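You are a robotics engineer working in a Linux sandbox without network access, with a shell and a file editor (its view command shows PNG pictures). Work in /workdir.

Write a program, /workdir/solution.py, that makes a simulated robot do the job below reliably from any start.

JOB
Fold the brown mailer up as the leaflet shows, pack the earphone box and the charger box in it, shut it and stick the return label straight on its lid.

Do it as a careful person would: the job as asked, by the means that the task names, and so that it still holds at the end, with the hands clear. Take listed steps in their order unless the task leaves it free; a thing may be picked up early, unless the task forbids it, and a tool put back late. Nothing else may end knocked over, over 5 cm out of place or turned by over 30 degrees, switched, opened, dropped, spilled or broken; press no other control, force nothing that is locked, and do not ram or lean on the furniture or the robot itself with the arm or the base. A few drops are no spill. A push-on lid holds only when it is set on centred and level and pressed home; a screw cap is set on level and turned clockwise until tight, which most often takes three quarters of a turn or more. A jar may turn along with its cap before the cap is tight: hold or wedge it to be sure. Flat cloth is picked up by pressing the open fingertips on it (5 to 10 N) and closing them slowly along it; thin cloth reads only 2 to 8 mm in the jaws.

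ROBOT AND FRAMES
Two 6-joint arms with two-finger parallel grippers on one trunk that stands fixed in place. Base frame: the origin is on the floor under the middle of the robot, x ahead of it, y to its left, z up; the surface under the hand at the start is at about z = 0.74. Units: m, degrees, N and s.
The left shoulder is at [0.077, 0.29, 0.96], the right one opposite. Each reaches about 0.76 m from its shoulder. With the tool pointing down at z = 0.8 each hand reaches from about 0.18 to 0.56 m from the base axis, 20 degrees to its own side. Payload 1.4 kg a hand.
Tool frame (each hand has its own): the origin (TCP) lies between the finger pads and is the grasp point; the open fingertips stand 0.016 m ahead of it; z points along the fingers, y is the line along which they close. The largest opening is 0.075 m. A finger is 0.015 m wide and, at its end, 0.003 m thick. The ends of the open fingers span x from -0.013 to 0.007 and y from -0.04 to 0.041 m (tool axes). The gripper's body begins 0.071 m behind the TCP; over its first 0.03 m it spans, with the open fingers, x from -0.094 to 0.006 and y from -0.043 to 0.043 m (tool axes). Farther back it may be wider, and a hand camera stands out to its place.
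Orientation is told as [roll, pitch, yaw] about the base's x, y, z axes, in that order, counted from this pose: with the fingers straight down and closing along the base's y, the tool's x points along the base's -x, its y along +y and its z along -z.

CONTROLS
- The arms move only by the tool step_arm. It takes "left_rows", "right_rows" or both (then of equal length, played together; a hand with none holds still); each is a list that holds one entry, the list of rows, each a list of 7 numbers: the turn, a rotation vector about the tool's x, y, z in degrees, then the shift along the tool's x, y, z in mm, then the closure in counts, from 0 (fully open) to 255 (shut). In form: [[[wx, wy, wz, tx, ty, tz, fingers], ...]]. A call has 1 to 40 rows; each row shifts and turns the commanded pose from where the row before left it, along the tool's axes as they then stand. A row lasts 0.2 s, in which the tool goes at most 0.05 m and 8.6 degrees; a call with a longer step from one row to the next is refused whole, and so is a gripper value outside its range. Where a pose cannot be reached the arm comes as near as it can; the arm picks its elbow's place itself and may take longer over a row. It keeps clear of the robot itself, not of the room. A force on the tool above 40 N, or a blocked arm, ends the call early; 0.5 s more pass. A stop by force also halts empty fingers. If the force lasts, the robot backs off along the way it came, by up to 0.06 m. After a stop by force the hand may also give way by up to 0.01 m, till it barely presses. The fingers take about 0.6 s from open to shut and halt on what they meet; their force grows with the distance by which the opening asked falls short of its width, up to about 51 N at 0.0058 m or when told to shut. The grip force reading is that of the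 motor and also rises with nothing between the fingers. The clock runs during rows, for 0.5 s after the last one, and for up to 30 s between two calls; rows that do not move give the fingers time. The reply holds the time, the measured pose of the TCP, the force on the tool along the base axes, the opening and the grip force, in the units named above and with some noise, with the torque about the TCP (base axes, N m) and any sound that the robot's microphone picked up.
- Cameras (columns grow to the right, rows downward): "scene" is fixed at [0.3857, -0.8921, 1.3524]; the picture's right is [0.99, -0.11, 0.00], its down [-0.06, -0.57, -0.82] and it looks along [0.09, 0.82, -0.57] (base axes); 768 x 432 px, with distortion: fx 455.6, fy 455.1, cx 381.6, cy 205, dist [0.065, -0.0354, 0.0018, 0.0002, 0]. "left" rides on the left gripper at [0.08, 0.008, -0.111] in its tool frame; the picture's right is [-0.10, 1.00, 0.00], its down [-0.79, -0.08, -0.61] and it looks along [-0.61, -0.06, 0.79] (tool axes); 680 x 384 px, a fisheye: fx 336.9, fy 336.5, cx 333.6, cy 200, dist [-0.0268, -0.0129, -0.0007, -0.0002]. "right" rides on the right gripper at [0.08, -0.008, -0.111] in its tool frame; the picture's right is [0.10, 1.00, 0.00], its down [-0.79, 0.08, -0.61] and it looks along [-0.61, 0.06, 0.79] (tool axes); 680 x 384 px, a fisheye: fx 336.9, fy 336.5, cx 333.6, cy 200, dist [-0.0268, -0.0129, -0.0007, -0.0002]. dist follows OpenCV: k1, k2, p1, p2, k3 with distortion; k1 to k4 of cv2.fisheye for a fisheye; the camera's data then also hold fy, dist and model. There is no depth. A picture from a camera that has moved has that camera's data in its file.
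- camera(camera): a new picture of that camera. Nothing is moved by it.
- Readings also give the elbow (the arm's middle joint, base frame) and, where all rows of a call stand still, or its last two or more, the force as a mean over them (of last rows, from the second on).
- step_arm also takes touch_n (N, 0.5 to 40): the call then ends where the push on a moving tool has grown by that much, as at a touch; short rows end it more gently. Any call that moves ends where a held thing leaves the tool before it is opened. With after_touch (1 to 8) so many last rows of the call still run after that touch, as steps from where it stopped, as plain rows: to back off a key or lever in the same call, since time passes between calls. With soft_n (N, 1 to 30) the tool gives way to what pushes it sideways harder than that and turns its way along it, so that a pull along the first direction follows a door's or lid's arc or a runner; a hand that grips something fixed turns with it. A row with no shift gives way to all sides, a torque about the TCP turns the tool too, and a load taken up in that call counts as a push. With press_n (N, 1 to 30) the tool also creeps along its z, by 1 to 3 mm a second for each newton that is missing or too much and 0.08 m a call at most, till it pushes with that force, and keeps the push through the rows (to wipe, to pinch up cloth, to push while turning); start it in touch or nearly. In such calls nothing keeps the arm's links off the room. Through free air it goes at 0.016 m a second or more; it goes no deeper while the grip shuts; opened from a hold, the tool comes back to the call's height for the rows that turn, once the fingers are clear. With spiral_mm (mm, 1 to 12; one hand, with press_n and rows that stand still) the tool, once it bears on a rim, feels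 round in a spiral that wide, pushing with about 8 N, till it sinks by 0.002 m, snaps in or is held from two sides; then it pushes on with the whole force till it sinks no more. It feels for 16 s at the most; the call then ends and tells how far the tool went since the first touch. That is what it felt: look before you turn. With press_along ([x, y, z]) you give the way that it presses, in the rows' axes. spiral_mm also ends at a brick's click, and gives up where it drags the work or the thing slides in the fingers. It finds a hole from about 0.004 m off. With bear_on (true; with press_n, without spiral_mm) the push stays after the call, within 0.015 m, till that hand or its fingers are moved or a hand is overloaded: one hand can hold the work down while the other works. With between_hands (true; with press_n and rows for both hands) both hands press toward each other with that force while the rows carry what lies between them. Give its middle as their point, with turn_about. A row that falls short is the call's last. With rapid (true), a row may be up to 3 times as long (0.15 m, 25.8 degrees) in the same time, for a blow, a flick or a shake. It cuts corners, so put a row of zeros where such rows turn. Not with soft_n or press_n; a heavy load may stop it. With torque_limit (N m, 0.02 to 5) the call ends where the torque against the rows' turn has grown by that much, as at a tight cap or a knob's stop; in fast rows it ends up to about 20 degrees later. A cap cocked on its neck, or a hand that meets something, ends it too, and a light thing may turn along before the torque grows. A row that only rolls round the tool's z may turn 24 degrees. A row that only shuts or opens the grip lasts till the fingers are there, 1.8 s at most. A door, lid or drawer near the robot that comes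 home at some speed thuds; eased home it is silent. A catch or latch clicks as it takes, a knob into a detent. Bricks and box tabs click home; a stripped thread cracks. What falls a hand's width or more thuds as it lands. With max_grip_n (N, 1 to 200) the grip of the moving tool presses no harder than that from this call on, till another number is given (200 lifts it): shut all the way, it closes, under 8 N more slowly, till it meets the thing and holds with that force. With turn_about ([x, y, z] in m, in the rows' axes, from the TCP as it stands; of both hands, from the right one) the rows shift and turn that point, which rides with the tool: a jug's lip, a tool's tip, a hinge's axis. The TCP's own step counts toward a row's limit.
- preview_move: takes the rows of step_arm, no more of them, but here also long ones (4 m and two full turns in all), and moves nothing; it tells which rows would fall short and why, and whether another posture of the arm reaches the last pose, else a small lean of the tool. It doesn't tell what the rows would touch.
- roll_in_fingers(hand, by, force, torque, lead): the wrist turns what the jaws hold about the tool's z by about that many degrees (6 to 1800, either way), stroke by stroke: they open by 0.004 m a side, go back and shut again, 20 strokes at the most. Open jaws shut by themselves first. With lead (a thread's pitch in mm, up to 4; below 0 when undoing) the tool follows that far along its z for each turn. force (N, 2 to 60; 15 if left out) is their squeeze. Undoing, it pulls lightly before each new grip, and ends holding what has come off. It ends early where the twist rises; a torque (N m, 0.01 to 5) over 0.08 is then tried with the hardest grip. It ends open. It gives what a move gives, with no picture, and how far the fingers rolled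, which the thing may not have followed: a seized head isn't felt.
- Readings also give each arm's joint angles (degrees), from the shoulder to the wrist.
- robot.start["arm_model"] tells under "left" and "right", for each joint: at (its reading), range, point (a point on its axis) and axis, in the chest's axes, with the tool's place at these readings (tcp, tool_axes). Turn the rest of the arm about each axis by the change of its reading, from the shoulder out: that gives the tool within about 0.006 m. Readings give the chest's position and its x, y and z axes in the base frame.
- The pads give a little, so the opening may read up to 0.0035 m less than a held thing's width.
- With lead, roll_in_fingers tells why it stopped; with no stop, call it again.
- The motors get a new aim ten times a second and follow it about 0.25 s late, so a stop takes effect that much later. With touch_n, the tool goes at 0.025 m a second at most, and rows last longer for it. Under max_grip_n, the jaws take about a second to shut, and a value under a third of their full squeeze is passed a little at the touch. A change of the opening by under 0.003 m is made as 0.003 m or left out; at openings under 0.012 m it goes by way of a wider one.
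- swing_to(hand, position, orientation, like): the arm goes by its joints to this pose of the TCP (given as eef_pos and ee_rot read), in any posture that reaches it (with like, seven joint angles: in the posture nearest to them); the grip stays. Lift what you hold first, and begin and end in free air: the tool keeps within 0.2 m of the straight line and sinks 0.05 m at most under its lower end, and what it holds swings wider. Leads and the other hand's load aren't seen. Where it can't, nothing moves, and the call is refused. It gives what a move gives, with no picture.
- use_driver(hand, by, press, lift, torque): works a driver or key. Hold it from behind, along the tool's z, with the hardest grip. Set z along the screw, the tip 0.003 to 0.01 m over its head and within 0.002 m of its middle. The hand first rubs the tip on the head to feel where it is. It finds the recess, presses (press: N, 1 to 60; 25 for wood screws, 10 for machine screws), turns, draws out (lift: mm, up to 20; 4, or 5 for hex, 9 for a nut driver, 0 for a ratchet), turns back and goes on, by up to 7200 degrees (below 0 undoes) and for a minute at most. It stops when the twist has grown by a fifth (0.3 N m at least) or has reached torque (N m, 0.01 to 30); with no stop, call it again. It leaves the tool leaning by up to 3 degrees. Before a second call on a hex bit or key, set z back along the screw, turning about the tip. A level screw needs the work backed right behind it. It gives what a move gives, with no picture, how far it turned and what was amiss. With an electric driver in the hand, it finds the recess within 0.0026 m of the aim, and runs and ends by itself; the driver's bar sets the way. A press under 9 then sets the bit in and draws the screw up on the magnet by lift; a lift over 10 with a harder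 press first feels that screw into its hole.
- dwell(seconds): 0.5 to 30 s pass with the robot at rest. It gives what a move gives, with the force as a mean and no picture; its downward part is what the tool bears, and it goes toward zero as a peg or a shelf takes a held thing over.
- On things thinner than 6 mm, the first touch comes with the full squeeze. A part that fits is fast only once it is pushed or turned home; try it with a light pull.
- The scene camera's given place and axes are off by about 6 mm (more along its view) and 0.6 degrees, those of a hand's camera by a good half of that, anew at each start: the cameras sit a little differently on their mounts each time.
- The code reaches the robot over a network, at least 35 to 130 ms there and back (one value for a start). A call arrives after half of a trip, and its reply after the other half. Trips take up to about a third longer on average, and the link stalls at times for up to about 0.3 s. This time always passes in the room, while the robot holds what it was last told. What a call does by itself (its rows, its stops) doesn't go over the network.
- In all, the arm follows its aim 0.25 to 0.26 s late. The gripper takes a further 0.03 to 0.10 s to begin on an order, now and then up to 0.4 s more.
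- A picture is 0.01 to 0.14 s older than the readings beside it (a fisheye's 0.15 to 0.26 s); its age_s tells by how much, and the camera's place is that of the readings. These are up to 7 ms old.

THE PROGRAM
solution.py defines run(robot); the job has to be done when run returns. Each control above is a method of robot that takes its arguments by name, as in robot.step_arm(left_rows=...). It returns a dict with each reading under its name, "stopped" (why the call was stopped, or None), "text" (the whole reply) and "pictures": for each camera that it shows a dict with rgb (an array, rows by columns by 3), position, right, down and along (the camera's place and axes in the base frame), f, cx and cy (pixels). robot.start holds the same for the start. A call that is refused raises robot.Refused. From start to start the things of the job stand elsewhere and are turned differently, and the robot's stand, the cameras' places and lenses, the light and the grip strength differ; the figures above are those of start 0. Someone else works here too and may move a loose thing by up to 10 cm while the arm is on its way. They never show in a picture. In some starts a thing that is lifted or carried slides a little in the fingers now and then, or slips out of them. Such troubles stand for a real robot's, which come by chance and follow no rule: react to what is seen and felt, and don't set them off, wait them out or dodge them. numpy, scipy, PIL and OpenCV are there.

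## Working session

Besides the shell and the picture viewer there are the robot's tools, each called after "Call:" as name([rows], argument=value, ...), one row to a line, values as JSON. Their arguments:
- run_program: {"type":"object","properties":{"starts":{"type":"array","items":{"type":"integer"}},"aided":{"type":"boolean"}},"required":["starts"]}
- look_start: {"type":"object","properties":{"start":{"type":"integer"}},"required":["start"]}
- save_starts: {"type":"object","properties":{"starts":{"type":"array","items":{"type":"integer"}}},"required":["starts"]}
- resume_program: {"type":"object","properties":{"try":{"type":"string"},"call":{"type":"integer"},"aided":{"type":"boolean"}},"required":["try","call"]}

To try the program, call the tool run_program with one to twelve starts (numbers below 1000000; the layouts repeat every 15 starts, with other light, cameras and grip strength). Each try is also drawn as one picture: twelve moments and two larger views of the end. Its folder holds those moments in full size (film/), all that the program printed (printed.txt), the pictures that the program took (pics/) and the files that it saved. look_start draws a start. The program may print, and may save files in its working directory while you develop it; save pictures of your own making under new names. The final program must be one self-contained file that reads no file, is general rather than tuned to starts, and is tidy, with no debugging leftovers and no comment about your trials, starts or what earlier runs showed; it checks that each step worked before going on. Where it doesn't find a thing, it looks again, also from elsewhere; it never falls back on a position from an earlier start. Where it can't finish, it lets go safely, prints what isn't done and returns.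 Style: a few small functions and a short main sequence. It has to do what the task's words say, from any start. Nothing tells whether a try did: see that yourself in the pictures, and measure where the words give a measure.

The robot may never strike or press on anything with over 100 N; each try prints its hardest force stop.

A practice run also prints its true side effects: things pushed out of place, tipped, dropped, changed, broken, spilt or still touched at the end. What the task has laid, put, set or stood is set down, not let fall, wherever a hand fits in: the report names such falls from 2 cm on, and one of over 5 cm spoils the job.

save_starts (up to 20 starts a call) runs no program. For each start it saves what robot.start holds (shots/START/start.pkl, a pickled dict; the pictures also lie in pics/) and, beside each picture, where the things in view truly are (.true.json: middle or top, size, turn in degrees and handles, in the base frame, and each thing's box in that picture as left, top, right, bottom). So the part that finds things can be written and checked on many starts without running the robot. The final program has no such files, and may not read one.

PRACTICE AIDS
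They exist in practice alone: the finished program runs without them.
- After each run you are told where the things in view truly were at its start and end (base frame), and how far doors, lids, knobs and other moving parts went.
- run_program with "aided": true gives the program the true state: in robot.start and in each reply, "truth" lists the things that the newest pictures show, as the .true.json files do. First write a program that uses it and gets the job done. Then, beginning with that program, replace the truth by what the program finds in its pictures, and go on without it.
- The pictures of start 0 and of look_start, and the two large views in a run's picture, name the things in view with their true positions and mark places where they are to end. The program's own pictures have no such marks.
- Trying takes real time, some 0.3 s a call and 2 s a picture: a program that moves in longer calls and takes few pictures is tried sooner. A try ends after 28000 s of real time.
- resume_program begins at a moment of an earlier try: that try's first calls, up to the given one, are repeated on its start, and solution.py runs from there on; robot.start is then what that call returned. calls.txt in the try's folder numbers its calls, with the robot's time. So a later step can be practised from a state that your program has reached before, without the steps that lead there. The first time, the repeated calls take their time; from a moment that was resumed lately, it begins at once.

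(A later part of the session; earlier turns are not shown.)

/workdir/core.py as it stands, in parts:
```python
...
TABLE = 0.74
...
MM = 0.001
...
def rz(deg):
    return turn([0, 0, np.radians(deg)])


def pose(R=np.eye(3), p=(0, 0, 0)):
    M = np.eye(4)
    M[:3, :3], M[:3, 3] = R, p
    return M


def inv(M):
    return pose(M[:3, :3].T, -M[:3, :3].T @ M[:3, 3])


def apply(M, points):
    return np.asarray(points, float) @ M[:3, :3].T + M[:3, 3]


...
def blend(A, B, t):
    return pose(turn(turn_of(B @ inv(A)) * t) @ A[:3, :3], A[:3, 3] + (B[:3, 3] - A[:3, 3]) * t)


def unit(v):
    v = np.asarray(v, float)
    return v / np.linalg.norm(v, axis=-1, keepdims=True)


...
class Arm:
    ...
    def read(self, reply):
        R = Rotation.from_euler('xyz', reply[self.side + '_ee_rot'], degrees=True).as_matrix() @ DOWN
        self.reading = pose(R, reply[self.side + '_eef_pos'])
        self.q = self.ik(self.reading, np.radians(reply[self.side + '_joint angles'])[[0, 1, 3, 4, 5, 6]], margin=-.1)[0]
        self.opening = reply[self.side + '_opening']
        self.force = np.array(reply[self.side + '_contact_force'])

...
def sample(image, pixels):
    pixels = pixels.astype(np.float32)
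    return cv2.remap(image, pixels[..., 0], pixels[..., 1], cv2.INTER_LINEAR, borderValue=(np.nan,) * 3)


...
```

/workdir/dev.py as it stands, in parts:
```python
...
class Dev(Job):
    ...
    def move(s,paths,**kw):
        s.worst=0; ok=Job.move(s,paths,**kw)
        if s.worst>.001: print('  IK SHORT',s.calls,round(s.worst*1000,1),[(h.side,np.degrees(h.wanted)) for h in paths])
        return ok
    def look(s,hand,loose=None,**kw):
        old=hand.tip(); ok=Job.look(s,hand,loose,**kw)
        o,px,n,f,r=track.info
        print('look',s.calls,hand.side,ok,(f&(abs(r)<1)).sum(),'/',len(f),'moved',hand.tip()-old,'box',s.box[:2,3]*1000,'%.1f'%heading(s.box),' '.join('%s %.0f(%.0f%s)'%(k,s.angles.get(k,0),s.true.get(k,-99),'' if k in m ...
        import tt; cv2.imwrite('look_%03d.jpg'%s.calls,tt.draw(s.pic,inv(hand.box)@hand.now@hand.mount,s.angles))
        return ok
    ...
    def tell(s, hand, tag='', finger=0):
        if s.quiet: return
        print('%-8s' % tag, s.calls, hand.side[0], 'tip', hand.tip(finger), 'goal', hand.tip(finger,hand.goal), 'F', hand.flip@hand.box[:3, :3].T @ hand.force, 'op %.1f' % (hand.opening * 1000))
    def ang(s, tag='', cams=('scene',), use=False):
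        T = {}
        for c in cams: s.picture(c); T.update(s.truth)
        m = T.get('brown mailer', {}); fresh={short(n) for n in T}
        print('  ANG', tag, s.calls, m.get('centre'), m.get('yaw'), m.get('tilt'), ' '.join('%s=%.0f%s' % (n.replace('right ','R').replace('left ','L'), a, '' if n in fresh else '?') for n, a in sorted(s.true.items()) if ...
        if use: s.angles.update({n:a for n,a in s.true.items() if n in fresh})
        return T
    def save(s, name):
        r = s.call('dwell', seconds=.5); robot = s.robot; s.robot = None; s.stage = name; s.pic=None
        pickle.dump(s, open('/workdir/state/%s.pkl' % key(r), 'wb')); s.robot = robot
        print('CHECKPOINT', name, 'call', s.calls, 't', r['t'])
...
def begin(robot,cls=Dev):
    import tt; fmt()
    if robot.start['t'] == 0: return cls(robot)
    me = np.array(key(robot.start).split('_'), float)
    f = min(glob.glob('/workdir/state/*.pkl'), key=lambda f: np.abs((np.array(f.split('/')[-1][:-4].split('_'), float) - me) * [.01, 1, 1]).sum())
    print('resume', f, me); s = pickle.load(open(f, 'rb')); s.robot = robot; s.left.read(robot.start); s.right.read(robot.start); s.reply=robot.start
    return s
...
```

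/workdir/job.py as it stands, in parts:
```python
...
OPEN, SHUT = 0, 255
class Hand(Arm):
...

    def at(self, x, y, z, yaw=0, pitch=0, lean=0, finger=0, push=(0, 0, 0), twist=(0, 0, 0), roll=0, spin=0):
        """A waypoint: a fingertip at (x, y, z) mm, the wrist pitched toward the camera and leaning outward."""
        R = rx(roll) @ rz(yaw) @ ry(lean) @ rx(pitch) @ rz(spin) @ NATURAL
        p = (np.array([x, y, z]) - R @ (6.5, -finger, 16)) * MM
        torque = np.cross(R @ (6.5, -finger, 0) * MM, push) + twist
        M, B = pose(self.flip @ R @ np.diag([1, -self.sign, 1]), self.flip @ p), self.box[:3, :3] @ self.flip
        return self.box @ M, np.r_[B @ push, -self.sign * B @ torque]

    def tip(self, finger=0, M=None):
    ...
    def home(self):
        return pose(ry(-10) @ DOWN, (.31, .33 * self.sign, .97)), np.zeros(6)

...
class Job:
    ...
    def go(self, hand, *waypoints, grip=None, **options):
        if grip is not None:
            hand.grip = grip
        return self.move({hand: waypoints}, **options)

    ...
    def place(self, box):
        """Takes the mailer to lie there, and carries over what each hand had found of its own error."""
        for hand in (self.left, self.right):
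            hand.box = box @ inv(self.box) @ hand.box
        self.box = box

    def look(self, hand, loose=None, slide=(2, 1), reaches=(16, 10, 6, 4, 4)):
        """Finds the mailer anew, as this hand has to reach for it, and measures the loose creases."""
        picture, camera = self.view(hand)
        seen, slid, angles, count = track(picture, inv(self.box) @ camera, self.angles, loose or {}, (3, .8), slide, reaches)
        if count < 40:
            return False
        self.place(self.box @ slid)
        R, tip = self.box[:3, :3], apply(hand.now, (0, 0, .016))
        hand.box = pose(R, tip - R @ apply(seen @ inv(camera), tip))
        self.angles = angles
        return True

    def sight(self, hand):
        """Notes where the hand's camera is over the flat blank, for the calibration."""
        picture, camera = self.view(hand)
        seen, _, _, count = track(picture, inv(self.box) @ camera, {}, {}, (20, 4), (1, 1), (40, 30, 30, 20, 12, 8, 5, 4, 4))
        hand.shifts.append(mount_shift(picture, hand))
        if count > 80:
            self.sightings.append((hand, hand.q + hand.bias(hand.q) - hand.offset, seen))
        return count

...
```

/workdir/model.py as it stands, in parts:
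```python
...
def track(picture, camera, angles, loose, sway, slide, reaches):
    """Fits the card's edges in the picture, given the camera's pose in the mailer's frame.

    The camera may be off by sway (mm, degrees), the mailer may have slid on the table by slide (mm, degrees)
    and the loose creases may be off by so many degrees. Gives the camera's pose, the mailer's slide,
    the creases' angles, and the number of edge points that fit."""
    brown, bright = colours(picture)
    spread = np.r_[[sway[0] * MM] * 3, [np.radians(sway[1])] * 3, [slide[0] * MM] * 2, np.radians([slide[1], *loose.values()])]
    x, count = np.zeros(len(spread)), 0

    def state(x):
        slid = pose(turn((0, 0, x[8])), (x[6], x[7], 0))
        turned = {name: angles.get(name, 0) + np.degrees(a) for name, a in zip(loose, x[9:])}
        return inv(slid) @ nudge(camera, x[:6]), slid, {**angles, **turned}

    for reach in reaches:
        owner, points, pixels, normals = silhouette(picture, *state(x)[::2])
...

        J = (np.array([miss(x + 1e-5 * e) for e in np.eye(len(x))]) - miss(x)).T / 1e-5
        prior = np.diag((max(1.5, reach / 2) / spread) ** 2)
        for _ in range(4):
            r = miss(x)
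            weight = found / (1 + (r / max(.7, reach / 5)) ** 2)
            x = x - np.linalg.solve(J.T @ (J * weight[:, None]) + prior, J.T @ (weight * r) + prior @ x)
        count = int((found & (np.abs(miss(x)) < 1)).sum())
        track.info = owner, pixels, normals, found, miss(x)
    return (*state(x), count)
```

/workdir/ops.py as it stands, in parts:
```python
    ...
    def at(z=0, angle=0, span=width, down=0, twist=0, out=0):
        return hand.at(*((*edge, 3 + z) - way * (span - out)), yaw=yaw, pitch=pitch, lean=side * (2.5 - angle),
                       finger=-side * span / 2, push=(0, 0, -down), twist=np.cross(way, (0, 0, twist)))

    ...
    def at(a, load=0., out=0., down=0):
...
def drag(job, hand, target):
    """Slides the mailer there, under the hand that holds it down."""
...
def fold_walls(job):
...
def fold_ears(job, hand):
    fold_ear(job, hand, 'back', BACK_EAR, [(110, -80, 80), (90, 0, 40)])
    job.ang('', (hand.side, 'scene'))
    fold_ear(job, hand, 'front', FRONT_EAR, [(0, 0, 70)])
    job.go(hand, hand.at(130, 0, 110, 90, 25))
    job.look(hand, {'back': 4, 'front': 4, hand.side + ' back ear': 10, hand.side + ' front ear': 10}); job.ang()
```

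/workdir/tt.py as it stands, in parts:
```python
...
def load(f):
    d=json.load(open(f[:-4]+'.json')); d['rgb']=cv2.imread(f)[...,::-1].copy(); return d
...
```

```bash
cd /workdir; cat dev.py ops.py solution.py clear.py p.sh mont.py
```

```text
# development helpers (never part of the final program)
import pickle, os, time, glob
from job import *
import job, model
def fmt(): np.set_printoptions(precision=1, suppress=True, linewidth=170)
def things(r): return {t['name']: t for t in r.get('truth', [])}
NAMES={'front wall':'front','back wall':'back','lid':'lid','tuck flap':'flap'}
def short(n):
    n=n.replace('brown mailer ','')
    return NAMES.get(n) or n.replace(' wall top',' top').replace(' wall','').replace('lid wing','wing')
class Dev(Job):
    calls=0; true={}; quiet=False
    def call(s, name, **kw):
        r = Job.call(s,name,**kw); s.calls += 1
        if 't' in r:
            odd = [l for l in r['text'].split('\n') if not l.startswith(('left_', 'right_', 'chest', 't:','stops so far')) and 'allow' not in l]
            if odd: print('  NOTE', s.calls, r['t'], odd)
        if name=='camera':
            s.truth=things(r); s.true={**s.true,**{short(n):t['now'] for n,t in s.truth.items() if 'now' in t}}; s.pic=r['pictures'][kw['camera']]
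        return r
    def move(s,paths,**kw):
        s.worst=0; ok=Job.move(s,paths,**kw)
        if s.worst>.001: print('  IK SHORT',s.calls,round(s.worst*1000,1),[(h.side,np.degrees(h.wanted)) for h in paths])
        return ok
    def look(s,hand,loose=None,**kw):
        old=hand.tip(); ok=Job.look(s,hand,loose,**kw)
        o,px,n,f,r=track.info
        print('look',s.calls,hand.side,ok,(f&(abs(r)<1)).sum(),'/',len(f),'moved',hand.tip()-old,'box',s.box[:2,3]*1000,'%.1f'%heading(s.box),' '.join('%s %.0f(%.0f%s)'%(k,s.angles.get(k,0),s.true.get(k,-99),'' if k in map(short,s.truth) else '?') for k in loose or {}))
        import tt; cv2.imwrite('look_%03d.jpg'%s.calls,tt.draw(s.pic,inv(hand.box)@hand.now@hand.mount,s.angles))
        return ok
    def check(s,paths,tag=''):
        import copy; rows={}; n=max(map(len,paths.values()))
        for h,w in paths.items():
            g=copy.copy(h); w=list(w)+[w[-1]]*(n-len(w)); rows[h.side+'_rows']=[[g.rows(g.advance(*x),1)[0] for x in w]]
        try: t=s.robot.preview_move(**rows)['text']
        except Exception as e: t=str(e)
        s.calls+=1; print('check',tag,t[:300].replace('\n',' | '))
    def tell(s, hand, tag='', finger=0):
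        if s.quiet: return
        print('%-8s' % tag, s.calls, hand.side[0], 'tip', hand.tip(finger), 'goal', hand.tip(finger,hand.goal), 'F', hand.flip@hand.box[:3, :3].T @ hand.force, 'op %.1f' % (hand.opening * 1000))
    def ang(s, tag='', cams=('scene',), use=False):
        T = {}
        for c in cams: s.picture(c); T.update(s.truth)
        m = T.get('brown mailer', {}); fresh={short(n) for n in T}
        print('  ANG', tag, s.calls, m.get('centre'), m.get('yaw'), m.get('tilt'), ' '.join('%s=%.0f%s' % (n.replace('right ','R').replace('left ','L'), a, '' if n in fresh else '?') for n, a in sorted(s.true.items()) if abs(a) > 2.5))
        if use: s.angles.update({n:a for n,a in s.true.items() if n in fresh})
        return T
    def save(s, name):
        r = s.call('dwell', seconds=.5); robot = s.robot; s.robot = None; s.stage = name; s.pic=None
        pickle.dump(s, open('/workdir/state/%s.pkl' % key(r), 'wb')); s.robot = robot
        print('CHECKPOINT', name, 'call', s.calls, 't', r['t'])
def key(r): return '%.1f_%.4f_%.4f' % (r['t'], r['left_eef_pos'][0], r['right_eef_pos'][1])
def begin(robot,cls=Dev):
    import tt; fmt()
    if robot.start['t'] == 0: return cls(robot)
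    me = np.array(key(robot.start).split('_'), float)
    f = min(glob.glob('/workdir/state/*.pkl'), key=lambda f: np.abs((np.array(f.split('/')[-1][:-4].split('_'), float) - me) * [.01, 1, 1]).sum())
    print('resume', f, me); s = pickle.load(open(f, 'rb')); s.robot = robot; s.left.read(robot.start); s.right.read(robot.start); s.reply=robot.start
    return s
Z3=np.zeros(6)
VIEWS=[(70,-20,140,0,20,10),(10,-10,70,-20,25,0),(130,20,60,0,15,-20),(150,0,60,0,0,35),(130,130,80,0,25,30),(110,60,55,90,0,0),(50,-30,55,90,20,25),(150,0,60,90,35,0),(90,40,130,90,60,0),(120,0,120,45,10,0)]
def survey(s,views=VIEWS):
    L,R=s.left,s.right
    for h,o in ((R,L),(L,R)):
        s.go(o,o.home(),speed=45,spin=8)
        for i,v in enumerate(views):
            if not h.reaches(h.at(*v)[0]): print('-',end=' '); continue
            s.go(h,h.at(*v),speed=45,spin=8); n=s.sight(h); print(n,end=' ')
            if i==0: s.calibrate()
    r=s.calibrate(); print('res',np.abs(r).max(0),s.box[:2,3]*1000,heading(s.box))
    for h in (L,R): print(np.degrees(h.offset),np.median(h.shifts,0)*1000,np.std(h.shifts,0)*1000)
def aided_setup(s):
    m = things(s.robot.start)['brown mailer']; s.place(pose(rz(m['yaw']), [*m['centre'][:2], TABLE])); survey(s)
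from job import *


def hold(job, hand, x, y, force=18, look=True, **turned):
    """Presses the card to the table with both open fingertips."""
    job.go(hand, hand.at(x, y, 70, **turned), grip=OPEN)
    if look: job.look(hand)
    job.go(hand, *[hand.at(x, y, z, push=(0, 0, -f), **turned)
                   for z, f in ((25, 0), (14, 0), (9, 0), (5, 0), (3, 1), (3, 2), (3, 4), (3, force))], speed=20)


def let_go(job, hand, rise=70):
    job.go(hand, hand.shifted(0, 0, 0), hand.shifted(0, 0, rise))


def pry(job, hand, edge, yaw, side, width, top=50, squeeze=15, press=22, pitch=0, torque=.33, gap=4):
    """One fingertip stands at the crease, the other grips the cut edge; the hand tips over with the panel."""
    way = side * rz(yaw)[:, 0]

    def at(z=0, angle=0, span=width, down=0, twist=0, out=0):
        return hand.at(*((*edge, 3 + z) - way * (span - out)), yaw=yaw, pitch=pitch, lean=side * (2.5 - angle),
                       finger=-side * span / 2, push=(0, 0, -down), twist=np.cross(way, (0, 0, twist)))

    above = dict(span=75, out=gap)
    job.go(hand, hand.raised(at(45, **above), 60), at(45, **above), grip=OPEN)
    job.look(hand)
    job.go(hand, at(12, **above), at(12, **above))
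    job.look(hand, reaches=(8, 5, 4, 4))
    job.go(hand, at(6, **above), at(2, **above), at(down=2, twist=-.07, **above), at(down=4, twist=-.2, **above))
    job.tell(hand, 'edge', side * 37.5)
    job.go(hand, at(down=4, twist=-.2), at(down=4, twist=-.2), grip=counts(width), max_grip_n=200)
    job.go(hand, at(down=press, twist=-.2))
    job.tell(hand, 'edge', side * hand.opening * 500)
    job.go(hand, *[at(down=press, twist=-.2)] * 2, grip=SHUT, max_grip_n=squeeze)
    job.tell(hand, 'edge', side * hand.opening * 500)
    job.go(hand, *[at(0, a, down=press, twist=torque * min(1, a / 15)) for a in range(5, top + 1, 5)], spin=6)
    job.tell(hand, 'edge', side * hand.opening * 500); job.ang('top', (hand.side,))
    job.go(hand, *[at(0, a, down=press, twist=torque * max(0, 1 - (top - a) / 25)) for a in range(top - 5, top - 26, -5)], spin=6)
    job.go(hand, at(0, top - 25, down=press / 2), grip=counts(width + 5))
    job.go(hand, at(0, top - 25), at(60, top - 30))
    job.ang('set', (hand.side,), use=True)


def wall_pusher(hand, wall):
    """Waypoints of a finger that hooks a wall (the back wall by a wing) and pushes it over the base."""
    def at(a, load=0., out=0., down=0):
        u, n = arc(a)
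        if wall == 'back':
            way, rim, r, slope, bite = 1, 164, np.interp(a, [90, 110, 130], [144, 105, 57]), np.interp(a, [25, 90], [106, 90]), 3
            x, turned = np.interp(a, [90, 115], [90, 45]), dict(pitch=slope - 90, lean=np.interp(a, [60, 120, 140], [28, 38, 25]))
        else:
            way, rim, r, slope, bite = -1, 67, np.interp(a, [15, 40, 85, 110], [54, 50, 50, 57]), 90, 4
            x, turned = -15, dict(yaw=90, pitch=15, finger=-37.5)
        tip = (56.5, 1.5) + rim * u - (rim - r) * arc(max(a, slope))[0] - np.interp(a, [40, 90], [0, 2]) * n + (out, 0)
        force = load * .26 / (r * MM) * n - np.interp(a, [45, 90], [bite, 0]) * u * (out == 0) - (0, down)
        return hand.at(x, way * tip[0], tip[1], push=(0, way * force[0], force[1]), **turned)
    return at


def fold_wall(job, hand, wall, gap, grip, down=16, last=147, rest=82):
    at, first = wall_pusher(hand, wall), job.angles[wall]
    job.go(hand, hand.raised(at(first, out=gap), 50), at(first, out=gap), at(first, out=gap / 2), at(first), at(first), speed=25, grip=grip, max_grip_n=200)
    job.tell(hand, 'bite', -37.5 * (grip == OPEN))
    job.go(hand, *[at(a, min(1, (a - first) / (14 + .6 * first))) for a in np.arange(first + 4, last, 6)], at(last, 1), *[at(last, 1, down=down)] * 2, speed=20)
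    job.tell(hand, 'over', -37.5 * (grip == OPEN)); job.tell(job.left, 'held'); job.ang('', ('left', 'right', 'scene'))
    job.go(hand, *[at(a, min(1, (a - rest) / 20), out=.1) for a in np.linspace(last, rest, 8)], at(rest, out=12), hand.raised(at(rest, out=12), 60), speed=25)
    job.angles[wall] = rest


def drag(job, hand, target):
    """Slides the mailer there, under the hand that holds it down."""
    held, push = inv(job.box) @ hand.now, hand.push
    for _ in range(4):
        M, start, way = hand.goal, job.box, target[:3, 3] - job.box[:3, 3]
        if np.linalg.norm(way) < 4 * MM and abs(wrap(heading(target) - heading(start))) < 2:
            break
        light = np.r_[unit(way + 1e-9) * 2 + (0, 0, -7), 0, 0, 0]
        job.go(hand, (M, light), *[(blend(start, target, t) @ inv(start) @ M, light) for t in np.linspace(.25, 1, 4)])
        box = hand.now @ inv(held)
        job.place(pose(rz(heading(box)), (*box[:2, 3], TABLE)))
        print('drag', job.box[:2, 3] * 1000, heading(job.box))
    job.go(hand, (job.box @ held, push))


def fold_walls(job):
    L, R = job.left, job.right
    job.go(R, R.home())
    hold(job, L, 205, 0, 26, yaw=90, pitch=35)
    pry(job, R, (45, -123), 90, -1, 66.5, top=52)
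    assert job.angles['front'] > 8
    fold_wall(job, R, 'front', 7, OPEN)
    pry(job, R, (111, 120.5), 90, 1, 64, top=52)
    assert job.angles['back'] > 4
    job.go(R, R.at(170, 100, 110), R.at(150, 220, 60, lean=28, pitch=15), grip=SHUT, max_grip_n=200)
    job.look(R, {'back': 8})
    fold_wall(job, R, 'back', 20, SHUT)
    job.go(R, R.at(220, 80, 200, lean=20), R.at(230, 0, 150, 75, 30), R.at(190, 0, 100, 90, 30))
    drag(job, L, pose(rz(-90), (.393, -.14, TABLE)))
    job.look(R, {'back': 6, 'lid': 3, 'front': 6}); job.ang()
    job.save('walls')


FRONT_EAR = [(*p, 90, 32) for p in ((128, -86, 36), (135, -52, 38), (123, -36, 40), (104, -24, 42), (84, -26, 42), (67, -39, 40), (58, -52, 36))]
BACK_EAR = [(130, 79, 22, 0, 0, 42), (126, 42, 24, 0, 8, 42), (113, 25, 26, 0, 30, 42), (96, 18, 28, 5, 44, 32),
            (77, 23, 28, 40, 44, 2), (62, 37, 28, 70, 36, -14), (57, 51, 28, 75, 30, -20)]


def fold_ear(job, hand, end, path, entry):
    way = 1 if end == 'back' else -1
    def at(p, force=0):
        u = unit(np.array(p[:2]) - (90, way * 62))
        return hand.at(*p, push=(force * way * u[1], -force * way * u[0], 0))
    job.go(hand, *[hand.at(*np.add(path[0][:3], e), *path[0][3:]) for e in entry], at(path[0]), grip=SHUT, speed=35, spin=7)
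    job.go(hand, *[at(p, 2.3) for p in path[1:]], at(path[-1], 2.3), speed=14, spin=6)
    job.tell(hand, 'ear'); job.ang('', (hand.side, 'scene'))
    job.go(hand, at(path[-2], 1), at(path[-3]), hand.raised(at(path[-3]), 70), speed=20)
    job.angles[hand.side + ' ' + end + ' ear'] = 90


def fold_ears(job, hand):
    fold_ear(job, hand, 'back', BACK_EAR, [(110, -80, 80), (90, 0, 40)])
    job.ang('', (hand.side, 'scene'))
    fold_ear(job, hand, 'front', FRONT_EAR, [(0, 0, 70)])
    job.go(hand, hand.at(130, 0, 110, 90, 25))
    job.look(hand, {'back': 4, 'front': 4, hand.side + ' back ear': 10, hand.side + ' front ear': 10}); job.ang()
import sys; sys.path.insert(0,'/workdir')
from dev import *
from ops import *
def run(robot):
    s=begin(robot); fold_walls(s); fold_ears(s,s.right); s.save('ears1')
# offline clearance model of the hand against the mailer (dev only)
from ikt import *
from scipy.spatial import cKDTree
def cloud(op):
    P=[]
    for z in np.arange(16,-67.1,-3):
        x0=np.interp(-z,[-16,10,31,45,50],[-6,-30,-50,-75,-100]); t=np.interp(-z,[-16,10,31,50],[3,8,16,24])
        for x in np.linspace(x0,6.5,int((6.5-x0)/4)+2):
            tt=t*np.interp(x,[x0,max(x0+1,-20)],[min(1,6/t) if z>-48 else 1,1])
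            for s in (-1,1): P+=[(x,s*(op/2),z),(x,s*(op/2+tt/2),z),(x,s*(op/2+tt),z)]
    for x in np.arange(-94,7,5):
        for y in np.arange(-42,43,6): P+=[(x,y,-67),(x,y,-84)]
    for z in np.arange(-84,-200,-6):
        for a in np.arange(0,6.28,.2): P.append((-44+30*np.cos(a),30*np.sin(a),z))
    for x in range(-15,62,4): P+=[(x,y,z) for y in (-8,8) for z in(-107,-115)]
    for a in np.arange(0,6.28,.4): P+=[(72+15*np.cos(a),y,-111+15*np.sin(a)) for y in (-20,-7,7,20)]
    return np.array(P)*MM
def sdist(P,outline):
    o=np.array(outline,float); a,b=o,np.roll(o,-1,0); d=b-a; q=P[:,None,:2]-a
    t=((q*d).sum(2)/((d*d).sum(1)+1e-9)).clip(0,1); e=np.linalg.norm(q-t[...,None]*d,axis=2).min(1)
    c=((a[:,1]>P[:,1:2])!=(b[:,1]>P[:,1:2]))&(P[:,:1]<a[:,0]+(P[:,1:2]-a[:,1])*d[:,0]/(d[:,1]+1e-9))
    e[c.sum(1)%2==1]=0
    return np.hypot(e,P[:,2]-1.5)-1.5
def clearance(h,w,angles,op=0,limit=8,skip=(),other=None):
    a=h.q
    for t in (.25,.5,.75,1): a,e=h.ik(blend(h.fk(h.q),w[0],t),a,h.offset,.04)
    F,ax,pt=h.chain(a); I=inv(F); c=apply(I,(0,0,0))*0+(-.044,0,-.186); d=unit(I[:3,:3]@ax[4]); d=d*np.sign(d@(I[:3,:3]@(F[:3,3]-pt[3]))); e1=unit(np.cross(d,(0,0,1)))
    motor=[c+d*l+.03*(np.cos(t)*e1+np.sin(t)*np.array([0,0,1])) for l in np.arange(-.07,.096,.008) for t in np.arange(0,6.28,.25)]
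    C=np.r_[cloud(op),motor]; W=apply(inv(h.box)@w[0],C); out=[]
    for n,M in fold(angles).items():
        if n in skip: continue
        d=sdist(apply(inv(M),W)/MM,PANELS[n][3]); i=d.argmin()
        if d[i]<limit:
            j=np.where(d<max(d[i],0)+.5)[0]; j=j[C[j,2].argmin()]
            out.append('%s %.0f@z%.0f[t%.0f,%.0f]'%(n.replace('right ','R').replace('left ','L'),d[i],W[j,2]/MM,C[j,0]/MM,C[j,2]/MM))
    far=C[:,2]<-.03
    if W[far,2].min()<.012: out.append('TABLE %.0f'%(W[far,2].min()/MM))
    if other is not None:
        d=cKDTree(apply(other[0][0],cloud(other[1]))).query(apply(w[0],C))[0].min()/MM
        if d<40: out.append('HAND %.0f'%d)
    return ('q%s '%np.degrees(a).round().astype(int))+('SHORT %.0f '%(e*1000) if e>3e-4 else '')+'; '.join(out)
def fresh(xc=.385,yc=-.13,yaw=-90):
    class Rb: start=pickle.load(open('shots/8/start.pkl','rb'))
    s=Job(Rb); s.place(pose(rz(yaw),(xc,yc,TABLE))); return s,s.left,s.right
def pushed(h,ws,name,A,a=0,op=0,n=2,skip=(),**kw):
    """plays waypoints; the named panel gives way"""
    out=[]; C=cloud(op)
    for k,(w0,w1) in enumerate(zip(ws,ws[1:])):
        for j,t in enumerate(np.linspace(0,1,8*n+1)[1:]):
            M=blend(w0[0],w1[0],t); W=apply(inv(h.box)@M,C)
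            while a<185:
                P=apply(inv(fold({**A,name:a})[name]),W)/MM; d=sdist(P,PANELS[name][3])
                if d.min()>=0: break
                c=P[d<=0].mean(0); a+=1; out=c
            if j%8==7: print('%.1f'%(k+t),h.tip(0,M),'a=%d'%a,np.abs(out[:2]) if len(out) else '',clearance(h,(M,),{**A,name:a},op,skip=[name,*skip],**kw))
#!/bin/bash
cat $(ls -d /workdir/runs/$1* | tail -1)/printed.txt
import sys,cv2,numpy as np,glob
# usage: mont.py run cols scale [patterns...]
run=sorted(glob.glob('/workdir/runs/'+sys.argv[1]+'*'))[-1]; cols=int(sys.argv[2]); sc=float(sys.argv[3]); ims=[]
for pat in sys.argv[4:]:
    crop=None
    if ':' in pat: pat,c=pat.split(':'); crop=list(map(int,c.split(',')))
    sl=slice(None)
    if '@' in pat: pat,c=pat.split('@'); sl=slice(*[int(x) if x else None for x in c.split('~')])
    for f in sorted(glob.glob(run+'/'+('' if '/' in pat else 'pics/')+pat+'.png'))[sl]:
        im=cv2.imread(f)
        if crop: im=im[crop[1]:crop[3],crop[0]:crop[2]]
        im=cv2.resize((255*(im/255.)**.7).astype(np.uint8),None,fx=sc,fy=sc,interpolation=cv2.INTER_CUBIC if sc>1 else cv2.INTER_AREA)
        cv2.putText(im,f.split('/')[-1][:-4],(3,14),0,.5,(0,255,255),1); ims.append(im)
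H=max(i.shape[0] for i in ims); W=max(i.shape[1] for i in ims)
ims=[np.pad(i,((0,H-i.shape[0]),(0,W-i.shape[1]),(0,0))) for i in ims]
while len(ims)%cols: ims.append(np.zeros_like(ims[0]))
cv2.imwrite('/workdir/pics/a.png',np.vstack([np.hstack(ims[i:i+cols]) for i in range(0,len(ims),cols)]))
```

View /workdir/start0/pics/000_scene.png

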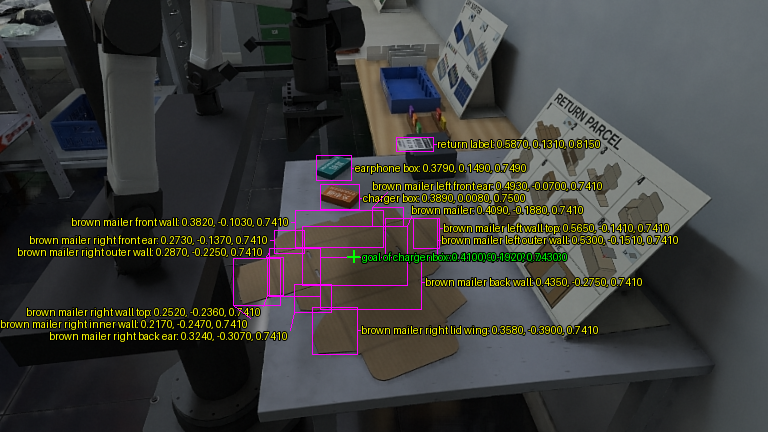

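```bash
cd /workdir; ./p.sh 037; ls runs/037_start8 runs/037_start8/film; ls pics; cat tt.py ikt.py
```

```text
resume /workdir/state/64.7_0.3509_-0.3375.pkl [64.7  0.4 -0.3]
look 67 left True 300 / 358 moved [-0.3 -1.2  0.3] box [ 354.4 -115.7] -90.1 
look 71 right True 140 / 236 moved [ 3.  -1.2 -1.6] box [ 354.6 -115.1] -90.1 
look 74 right True 115 / 221 moved [ 1.6  0.1 -0.2] box [ 354.6 -114.4] -90.2 
edge     75 r tip [  47.8 -129.9   -0.3] goal [  45.  -126.9   -0.3] F [ 1.  -0.5  7. ] op 75.1
edge     77 r tip [  47.4 -126.    -0.5] goal [  45.  -122.7    0.1] F [ 2.3  2.3 24.2] op 66.0
edge     78 r tip [  47.4 -124.5   -0.4] goal [  45.  -120.8    0.2] F [ 1.9  0.4 23.9] op 62.2
edge     79 r tip [ 48.2 -98.5  45.6] goal [  44.9 -100.    49.6] F [ 0.9 -3.  23.2] op 61.9
  ANG top 80 [0.345, -0.119, 0.741] -91.0 0 front=49
  ANG set 84 [0.345, -0.119, 0.742] -91.0 0 front=17
bite     85 r tip [ -15.1 -118.6    7.4] goal [ -15.  -120.5    7.9] F [-0.7 -3.2  2.1] op 75.1
over     86 r tip [-13.5  -9.4  32. ] goal [-15.   -9.8  34.2] F [ 1.5 -3.1 18. ] op 75.1
held     86 l tip [211.3  -8.1  -4.7] goal [203.7  -0.5   3. ] F [-0.4 -2.3 26.6] op 74.8
  ANG  89 [0.351, -0.119, 0.741] -89.0 0 front=143 Lfront ear=-11 Rfront ear=-11
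look 93 right True 127 / 342 moved [-5.8 -6.4  2.2] box [ 356.  -115.5] -89.0 
look 96 right True 141 / 285 moved [ 0.3 -0.4 -0.4] box [ 357.  -116.6] -88.7 
edge     97 r tip [111.  122.9  -0.6] goal [111.  124.4  -0.3] F [ 0.5 -1.2  7.3] op 74.8
edge     99 r tip [109.8 121.1  -1.6] goal [111.  120.4   0.2] F [ 0.4 -3.1 21.8] op 63.9
edge     100 r tip [109.7 120.   -1.7] goal [111.  119.5   0.2] F [-0.  -1.9 22.1] op 62.2
edge     101 r tip [110.5  94.   43.5] goal [110.8  98.8  48.9] F [ 1.  -0.2 22.4] op 59.8
  ANG top 102 [0.351, -0.119, 0.742] -90.0 0 back=48 front=143? Lfront ear=-3 Rback ear=7 Rfront ear=-11?
  ANG set 106 [0.351, -0.119, 0.742] -90.0 0 back=16 front=143? Lfront ear=-3 Rfront ear=-11?
look 109 right True 67 / 115 moved [-0.5  0.7 -0.6] box [ 357.6 -117.4] -88.6 back 15(16)
bite     110 r tip [ 91.8 214.9  20.2] goal [ 90.  220.1  26. ] F [1.1 3.8 0.3] op 0.0
over     111 r tip [48.3 -1.3 38.3] goal [45.   9.8 34.2] F [ 1.  -0.2 21.5] op 0.0
held     111 l tip [213.5  -6.3  -4.8] goal [206.7   1.9   3. ] F [-0.7  0.2 26. ] op 74.8
  ANG  114 [0.348, -0.119, 0.741] -90.0 0 back=146 front=78 Lback ear=-18 Lfront ear=-3? Rback ear=-18 Rfront ear=-3
  IK SHORT 116 3.0 [('right', array([ -10.1,   17.2,  113.9,   58.8,   63.2, -101.4]))]
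drag [ 402.4 -143.4] -89.61951994637397
drag [ 396.7 -141.5] -89.42320281419586
look 121 right True 50 / 320 moved [ 2.2  5.6 -0.2] box [ 396.  -141.4] -88.9 back 77(146?) lid 1(2?) front 82(78?)
  ANG  122 [0.359, -0.13, 0.742] -95.0 0 back=146? front=78? Lback ear=-8 Lfront ear=-3 Rback ear=-8 Rfront ear=-3
CHECKPOINT walls call 123 t 168.9
  IK SHORT 124 1.8 [('right', array([-10.5,  64.8,  62.9,  66.1,  51.6, -13.8]))]
ear      125 r tip [103.6  83.7  47.1] goal [57. 51. 28.] F [12.9 -1.5  5.2] op 0.0
  ANG  127 [0.36, -0.129, 0.762] -94.0 8 back=63 front=78? Lback ear=-8 Ltop=4 Rback ear=40 Rfront ear=-3? Rwing=-53
  ANG  130 [0.36, -0.13, 0.742] -94.0 0 back=78 front=78? Lback ear=-8 Rback ear=31 Rfront ear=-3? Rwing=-26
ear      132 r tip [ 56.9 -73.1  33. ] goal [ 58. -52.  36.] F [ 0.7  1.2 -0.4] op 0.0
  ANG  134 [0.36, -0.13, 0.742] -94.0 0 back=78 front=78 Lback ear=-8 Rback ear=31 Rfront ear=-3 Rwing=-26?
look 138 right False 37 / 287 moved [ 0.5 -0.2  0.1] box [ 396.  -141.4] -88.9 back 77(78?) front 82(78?) right back ear 90(31) right front ear 90(-3)
  ANG  139 [0.36, -0.131, 0.742] -94.0 0 back=78? front=78? Lback ear=-8 Rback ear=31 Rfront ear=-3 Rwing=-26
CHECKPOINT ears1 call 140 t 194.4
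runs/037_start8:
calls.txt
film
film.png
look_067.jpg
look_071.jpg
look_074.jpg
look_093.jpg
look_096.jpg
look_109.jpg
look_121.jpg
look_138.jpg
pics
printed.txt
solution.py

runs/037_start8/film:
00_63s.png
01_78s.png
02_91s.png
03_107s.png
04_113s.png
05_130s.png
06_140s.png
07_150s.png
08_168s.png
09_180s.png
10_189s.png
11_194s.png
a.png
b.png
leaf12.png
leaf4.png
m0.png
m1.png
m2.png
from model import *
import glob,time,json
def load(f):
    d=json.load(open(f[:-4]+'.json')); d['rgb']=cv2.imread(f)[...,::-1].copy(); return d
def draw(p,C,A,scale=1):
    im=(255*(p['rgb'][...,::-1]/255.)**.7).astype(np.uint8); im=cv2.resize(im,None,fx=scale,fy=scale)
    for z in (CARD/2,):
        for q in project(p,C,carry(A,OWNER,RIM+[0,0,z])): cv2.circle(im,tuple(np.rint((q+.5)*scale).clip(-1e4,1e4).astype(int).tolist()),0,(255,255,0),-1)
    if hasattr(track,'info'):
        o,px,n,f,r=track.info
        for q,ff,rr in zip(px,f,r): cv2.circle(im,tuple(np.rint((q+.5)*scale).astype(int).tolist()),1,(0,255,0) if ff and abs(rr)<1 else (0,0,255),-1)
    return im
if __name__=='__main__':
    fs=sorted(glob.glob('runs/015*/pics/*right.png')); print(fs); print(open(fs[0][:-4]+'.json').read())
    ims=[]
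    for f,a in ((fs[-1],77),(fs[3],30)):
        p=load(f); box=pose(rz(-83),[.382,-.038,TABLE]); t=time.time()
        C,A,n=track(p,inv(box)@camera_pose(p),{'right inner':a-10},{'right inner':20},reaches=(40,30,20,12,8,5,4,4)); print(A,n,time.time()-t)
        ims.append(draw(p,C,A,1))
    cv2.imwrite('pics/a.png',np.hstack(ims))
import pickle,glob,sys
from dev import *
fmt()
def st(name):
    for f in sorted(glob.glob('state/*.pkl'),key=os.path.getmtime)[::-1]:
        s=pickle.load(open(f,'rb'))
        if s.stage==name: return s
def q(h,w,tag=''):
    a=h.wanted; 
    for t in (.25,.5,.75,1): a,e=h.ik(blend(h.fk(a),w[0],t),a)
    print(tag,np.degrees(a),'err %.1f'%(e*1000))
if __name__=='__main__':
    s=st('cal'); R=s.right
    for yaw,p,l in ((71,0,5),(66,28,5),(60,30,5),(71,35,4),(50,30,5)): q(R,R.at(120,222,0,yaw=yaw,pitch=p,lean=l,finger=37.5),(yaw,p,l))
```

```bash
cd /workdir; python - <<'E'
import re
s=open('job.py').read()
s=s.replace("""twist=(0, 0, 0), roll=0, spin=0):""","""twist=(0, 0, 0), roll=0, spin=0, box=None):""")
s=s.replace("""        M, B = pose(self.flip @ R @ np.diag([1, -self.sign, 1]), self.flip @ p), self.box[:3, :3] @ self.flip
        return self.box @ M, np.r_[B @ push, -self.sign * B @ torque]
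""","""        box = self.box if box is None else box
        M, B = pose(self.flip @ R @ np.diag([1, -self.sign, 1]), self.flip @ p), box[:3, :3] @ self.flip
        return box @ M, np.r_[B @ push, -self.sign * B @ torque]

    def over(self, place, z, push=(0, 0, 0), pitch=10):
        \"\"\"A waypoint z mm over a place on the table, with the tool tilted as far as the reach asks.\"\"\"
        x, y = place[:2] - self.points[0, :2]
        pitch = max(pitch, np.interp(np.hypot(x, y), [.4, .66], [0, 45]))
        box = pose(rz(np.degrees(np.arctan2(y, x)) - 90), (*place[:2], TABLE))
        return self.at(0, 0, z, pitch=pitch, push=self.flip @ box[:3, :3].T @ push, box=box)
""")
s=s.replace("""        seen, slid, angles, count = track(picture, inv(self.box) @ camera, self.angles, loose or {}, (3, .8), slide, reaches)
        if count < 40:
            return False
""","""        seen, slid, angles, count, share = track(picture, inv(self.box) @ camera, self.angles, loose or {}, (3, .8), slide, reaches)
        if count < 40 or share < .28:
            return False
""")
s=s.replace("seen, _, _, count = track","seen, _, _, count, _ = track")
open('job.py','w').write(s)
s=open('model.py').read()
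s=s.replace("x, count = np.zeros(len(spread)), 0","x, count, share = np.zeros(len(spread)), 0, 0")
s=s.replace("        track.info =","        share = count / max(1, np.isfinite(sample(brown, pixels[:, None])).sum())\n        track.info =")
s=s.replace("return (*state(x), count)","track.share = share\n    return (*state(x), count, share)")
open('model.py','w').write(s)
s=open('dev.py').read()
s=s.replace("'/',len(f),'moved'","'%.2f'%track.share,'moved'")
open('dev.py','w').write(s)
s=open('ops.py').read()
a=s.index('def drag('); b=s.index('def fold_walls')
s=s[:a]+'''def slide(job, target, spots, force=7):
    """Presses a fingertip of each hand on the card at its spot and slides the mailer to the target."""
    start, hands = job.box, (job.left, job.right)
    paths = {h: [apply(blend(start, target, t), (*np.multiply(spot, MM), 0)) for t in np.linspace(0, 1, 9)] for h, spot in zip(hands, spots)}
    for h in hands:
        h.grip = SHUT
    job.move({h: [h.over(paths[h][0], 80), h.over(paths[h][0], 25)] for h in hands}, speed=40, spin=7, max_grip_n=200)
    job.move({h: [h.over(paths[h][0], z, (0, 0, -f)) for z, f in ((14, 0), (8, 0), (3, 1), (3, 4), (3, force))] for h in hands})
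    for h in hands: job.tell(h, 'down')
    job.move({h: [h.over(b, 3, .35 * force * unit(b - a + 1e-9) - (0, 0, force)) for a, b in zip(paths[h], paths[h][1:])] for h in hands}, speed=15)
    for h in hands: job.tell(h, 'there')
    job.move({h: [h.over(paths[h][-1], 3, (0, 0, -force)), h.over(paths[h][-1], 3), h.over(paths[h][-1], 80)] for h in hands})
    job.place(target)


'''+s[b:]
s=s.replace("""    drag(job, L, pose(rz(-90), (.393, -.14, TABLE)))
""","")
s=s.replace("down=16, last=147","down=20, last=147")
open('ops.py','w').write(s)
E
cat > solution.py <<'E'
import sys; sys.path.insert(0,'/workdir')
from dev import *
from ops import *
def relook(s):
    R=s.right; s.go(s.left,s.left.home(),speed=45,spin=8); s.go(R,R.at(70,-20,140,0,20,10),grip=OPEN,speed=45,spin=8); s.look(R,slide=(20,5),reaches=(40,30,20,12,8,5,4,4)); s.ang()
def run(robot):
    s=begin(robot)
    slide(s,pose(rz(-115),(.345,-.16,TABLE)),((-140,0),(140,0))); relook(s)
    slide(s,pose(rz(-90),(.385,-.14,TABLE)),((-140,0),(140,0))); relook(s)
    s.save('cal')
    fold_walls(s); fold_ears(s,s.right); s.save('ears1')
E
python - <<'E'
import json
for t in json.load(open('/workdir/shots/8/pics/000_scene.true.json')):
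    if 'brown mailer ' not in t['name']: print(t)
E
```

```text
Traceback (most recent call last):
  File "<stdin>", line 3, in <module>
TypeError: string indices must be integers, not 'str'
```

```bash
cd /workdir; python - <<'E'
import json
d=json.load(open('/workdir/shots/8/pics/000_scene.true.json'))
print(d.keys())
for t in d[[k for k in d if isinstance(d[k],list)][0]]:
    if 'brown mailer ' not in t['name']: print(t)
E
```

```text
dict_keys(['time_s', 'things'])
{'name': 'brown mailer', 'centre': [0.346, -0.119, 0.741], 'size': [0.186, 0.113, 0.003], 'yaw': -91.0, 'tilt': 0, 'foot_top_z': [0.74, 0.743], 'box': [317, 283, 417, 387]}
{'name': 'earphone box', 'centre': [0.285, 0.273, 0.749], 'size': [0.088, 0.05, 0.018], 'yaw': 2.0, 'tilt': 0, 'foot_top_z': [0.74, 0.758], 'box': [272, 182, 318, 208]}
{'name': 'charger box', 'centre': [0.406, 0.283, 0.75], 'size': [0.08, 0.046, 0.02], 'yaw': -30.0, 'tilt': 0, 'foot_top_z': [0.74, 0.76], 'box': [330, 173, 372, 198]}
{'name': 'return label', 'centre': [0.547, 0.166, 0.815], 'size': [0.06, 0.085, 0.0], 'yaw': -59.0, 'tilt': 0, 'foot_top_z': [0.814, 0.816], 'box': [407, 166, 459, 193]}
{'name': 'label feeder', 'centre': [0.582, 0.187, 0.777], 'size': [0.12, 0.118, 0.075], 'yaw': -59.0, 'tilt': 0, 'foot_top_z': [0.74, 0.815], 'box': [407, 152, 488, 223]}
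```

Call:
resume_program(try="032_start8", call=63, aided=true)

```text
start 8: the program crashed; ended at 162 s after 62 calls; force stops 1, the hardest at 41 N; side effects: return box left inner is still touched; picture: runs/038_start8/film.png
truly, at the start (base frame, m): brown mailer middle [0.346, -0.119, 0.741], turned -91.0 degrees; earphone box middle [0.285, 0.273, 0.749], turned 2.0 degrees; brown mailer inside top [0.35, -0.119, 0.743], turned -91.0 degrees; charger box middle [0.406, 0.283, 0.75], turned -30.0 degrees; return label middle [0.547, 0.166, 0.815], turned -59.0 degrees; brown mailer left inner wall middle [0.348, 0.081, 0.741], turned to 0.0 degrees (shut 90.0, open 0.0); brown mailer front wall middle [0.256, -0.118, 0.741], turned to 0.0 degrees (shut 90.0, open 0.0); brown mailer left wall top middle [0.348, 0.045, 0.741], turned to 0.0 degrees (shut 90.0, open 0.0); brown mailer left front ear middle [0.259, -0.003, 0.741], turned to -0.0 degrees (shut 90.0, open 0.0); brown mailer left outer wall middle [0.347, 0.008, 0.741], turned to -0.0 degrees (shut 90.0, open 0.0); brown mailer right front ear middle [0.257, -0.233, 0.741], turned to -0.0 degrees (shut 90.0, open 0.0); label feeder middle [0.582, 0.187, 0.777], turned -59.0 degrees; brown mailer right outer wall middle [0.345, -0.246, 0.741], turned to -0.0 degrees (shut 90.0, open 0.0); brown mailer back wall middle [0.436, -0.12, 0.741], turned to -0.0 degrees (shut 90.0, open 0.0); brown mailer left back ear middle [0.436, -0.005, 0.741], turned to 0.0 degrees (shut 90.0, open 0.0); brown mailer right wall top middle [0.345, -0.283, 0.741], turned to 0.0 degrees (shut 90.0, open 0.0)
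truly, at the end (base frame, m): brown mailer middle [0.377, -0.156, 0.742], turned -98.0 degrees; earphone box middle [0.285, 0.273, 0.749], turned 2.0 degrees; brown mailer inside top [0.381, -0.157, 0.743], turned -98.0 degrees; return label middle [0.547, 0.166, 0.815], turned -59.0 degrees; brown mailer left inner wall middle [0.406, 0.042, 0.741], turned to 0.1 degrees (shut 90.0, open 0.0); brown mailer left wall top middle [0.401, 0.006, 0.741], turned to -0.1 degrees (shut 90.0, open 0.0); brown mailer left outer wall middle [0.396, -0.03, 0.741], turned to -0.0 degrees (shut 90.0, open 0.0); brown mailer right outer wall middle [0.359, -0.282, 0.742], turned to -0.0 degrees (shut 90.0, open 0.0); brown mailer right back ear middle [0.448, -0.283, 0.742], turned to 0.2 degrees (shut 90.0, open 0.0); brown mailer right wall top middle [0.353, -0.318, 0.742], turned to 0.7 degrees (shut 90.0, open 0.0); brown mailer left back ear middle [0.482, -0.055, 0.742], turned to 0.3 degrees (shut 90.0, open 0.0); brown mailer left front ear middle [0.309, -0.03, 0.753], turned to 0.1 degrees (shut 90.0, open 0.0); brown mailer right inner wall middle [0.348, -0.354, 0.742], turned to 0.1 degrees (shut 90.0, open 0.0); brown mailer right front ear middle [0.275, -0.257, 0.753], turned to 0.0 degrees (shut 90.0, open 0.0); brown mailer back wall middle [0.466, -0.169, 0.742], turned to 0.0 degrees (shut 90.0, open 0.0); brown mailer right lid wing middle [0.538, -0.288, 0.742], turned to 0.1 degrees (shut 90.0, open 0.0)
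truly, parts that move: brown mailer left inner wall turns from 90 (shut) to 0 (open) degrees: 0 at the start, 0 to 0.5 on the way, 0.1 at the end; brown mailer front wall turns from 90 (shut) to 0 (open) degrees: 0 at the start, 0 to 49.5 on the way, 21.5 at the end; brown mailer left wall top turns from 90 (shut) to 0 (open) degrees: 0 at the start, -0.6 to 0.8 on the way, -0.1 at the end; brown mailer left front ear turns from 90 (shut) to 0 (open) degrees: -0 at the start, -0 to 0.1 on the way, 0.1 at the end; brown mailer left outer wall turns from 90 (shut) to 0 (open) degrees: -0 at the start, -0.1 to -0 on the way, -0 at the end; brown mailer right front ear turns from 90 (shut) to 0 (open) degrees: -0 at the start, -0 to -0 on the way, 0 at the end; brown mailer right outer wall turns from 90 (shut) to 0 (open) degrees: -0 at the start, -0.1 to 0.6 on the way, -0 at the end; brown mailer back wall turns from 90 (shut) to 0 (open) degrees: -0 at the start, -0 to 0.1 on the way, 0 at the end
k 80 right True 223 0.79 moved [-9.  48.   0.2] box [ 354.8 -146.8] -105.1 
  ANG  81 [0.346, -0.15, 0.742] -106.0 0 
CHECKPOINT cal call 82 t 91.1
look 86 left True 301 0.82 moved [ 1.4 -0.5  1.6] box [ 354.7 -147.3] -105.6 
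  NOTE 87 102.5 ['stopped in row 15 (left hand): the force on the tool passed its limit at 41 N (the readings are from after the stop); the commanded pose is now the measured one']
look 90 right True 140 0.60 moved [ 0.3 -3.3 -1.5] box [ 355.1 -147.9] -105.2 
look 93 right True 120 0.56 moved [ 0.5 -0.3 -0.3] box [ 355.4 -148.2] -105.2 
edge     94 r tip [  47.5 -127.3   -0.2] goal [  45.  -126.9   -0.3] F [1.6 1.1 8.2] op 74.8
edge     96 r tip [  47.2 -125.3   -0.4] goal [  45.  -123.2    0.1] F [ 0.   0.2 25.7] op 67.0
edge     97 r tip [  46.8 -125.6   -0.3] goal [  45.  -122.8    0.1] F [ 0.1  1.2 25.4] op 66.3
edge     98 r tip [ 47.4 -98.5  46.1] goal [  44.9 -100.1   50.5] F [ 3.1 -2.2 21.9] op 62.9
  ANG top 99 [0.346, -0.155, 0.741] -106.0 0 front=50
  ANG set 103 [0.346, -0.155, 0.742] -106.0 0 front=18
bite     104 r tip [ -10.6 -112.3    6.6] goal [ -15.  -120.2    8.8] F [ 1.7 -1.8  0.9] op 75.1
over     105 r tip [-7.6  5.   2.1] goal [-15.   -9.8  34.2] F [-0.3 -0.7  2.1] op 75.1
held     105 l tip [188.   17.1   2.1] goal [187.1  12.7   2.3] F [0.3 0.8 2. ] op 74.8
  ANG  108 [0.389, -0.158, 0.741] -95.0 0 front=22
look 112 right False 2 0.01 moved [-0.1 -0.1 -0. ] box [ 355.4 -148.2] -105.2 
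look 115 right False 2 0.01 moved [ 0.1 -0.1 -0.1] box [ 355.4 -148.2] -105.2 
edge     116 r tip [112.6 122.    0.6] goal [111.  124.4  -0.3] F [ 0.5 -1.9  6.5] op 74.8
edge     118 r tip [111.5 119.7  -0.5] goal [111.  120.    0.2] F [ 1.  -5.5 22.7] op 63.2
edge     119 r tip [107.7 101.1  -0.5] goal [111.   88.4   1.6] F [ 0.7 -1.3 20.1] op 0.0
edge     120 r tip [106.6  61.2   0.3] goal [110.6  78.5  26.8] F [0.4 3.7 8.4] op 0.0
  ANG top 121 [0.377, -0.156, 0.741] -98.0 0 front=22?
  ANG set 125 [0.377, -0.156, 0.742] -98.0 0 front=22?
Traceback (most recent call last):
  File "solution.py", line 11, in run
    fold_walls(s); fold_ears(s,s.right); s.save('ears1')
    ~~~~~~~~~~^^^
  File "/workdir/ops.py", line 93, in fold_walls
    assert job.angles['back'] > 4
           ^^^^^^^^^^^^^^^^^^^^^^
AssertionError
```

```bash
cd /workdir; ./p.sh 038 | head -16; python mont.py 038 3 .6 'film/0[0-5]*'
```

```text
resume /workdir/state/64.7_0.3509_-0.3375.pkl [64.7  0.4 -0.3]
down     65 l tip [141.8  -1.    1.6] goal [140.   0.   3.] F [ 1.3 -1.7  8.5] op 0.0
down     65 r tip [140.7  -2.8   2. ] goal [140.   0.   3.] F [ 1.7 -0.5  9. ] op 0.0
  NOTE 66 70.6 ["right hand out of reach, approached as far as the arm can: row 8 (row 8: the arm would meet the robot's body; short by 0.007 m and 0.0 degrees)"]
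there    66 l tip [92.9 41.2  1.8] goal [92.9 41.2  1.8] F [ 2.7 -0.9  6.9] op 0.0
there    66 r tip [169.4 -60.    2.4] goal [169.4 -60.    2.4] F [0.1 3.8 5.4] op 0.0
  NOTE 67 71.5 ["right hand out of reach, approached as far as the arm can: row 1 (row 1: the arm would meet the robot's body; short by 0.01 m and 1.0 degrees)"]
look 71 right True 246 0.83 moved [  7.3 -14.1   0.4] box [ 352.2 -149.4] -106.9 
  ANG  72 [0.343, -0.15, 0.742] -107.0 0 
down     74 l tip [123.9  11.8  -0.3] goal [140.   0.   3.] F [ 3.2 -5.4 18.2] op 0.0
down     74 r tip [154.  -28.2   1.8] goal [140.9   0.5   3. ] F [-0.5 -0.5 18.3] op 0.0
there    75 l tip [127.5  12.7   0. ] goal [152.5 -11.9   3. ] F [-2.   1.7 15.1] op 0.0
there    75 r tip [152.3 -24.3   2.8] goal [116.4  69.7   2.9] F [ 2.8 -8.2 15.4] op 0.0
look 80 right True 223 0.79 moved [-9.  48.   0.2] box [ 354.8 -146.8] -105.1 
  ANG  81 [0.346, -0.15, 0.742] -106.0 0 
CHECKPOINT cal call 82 t 91.1
```

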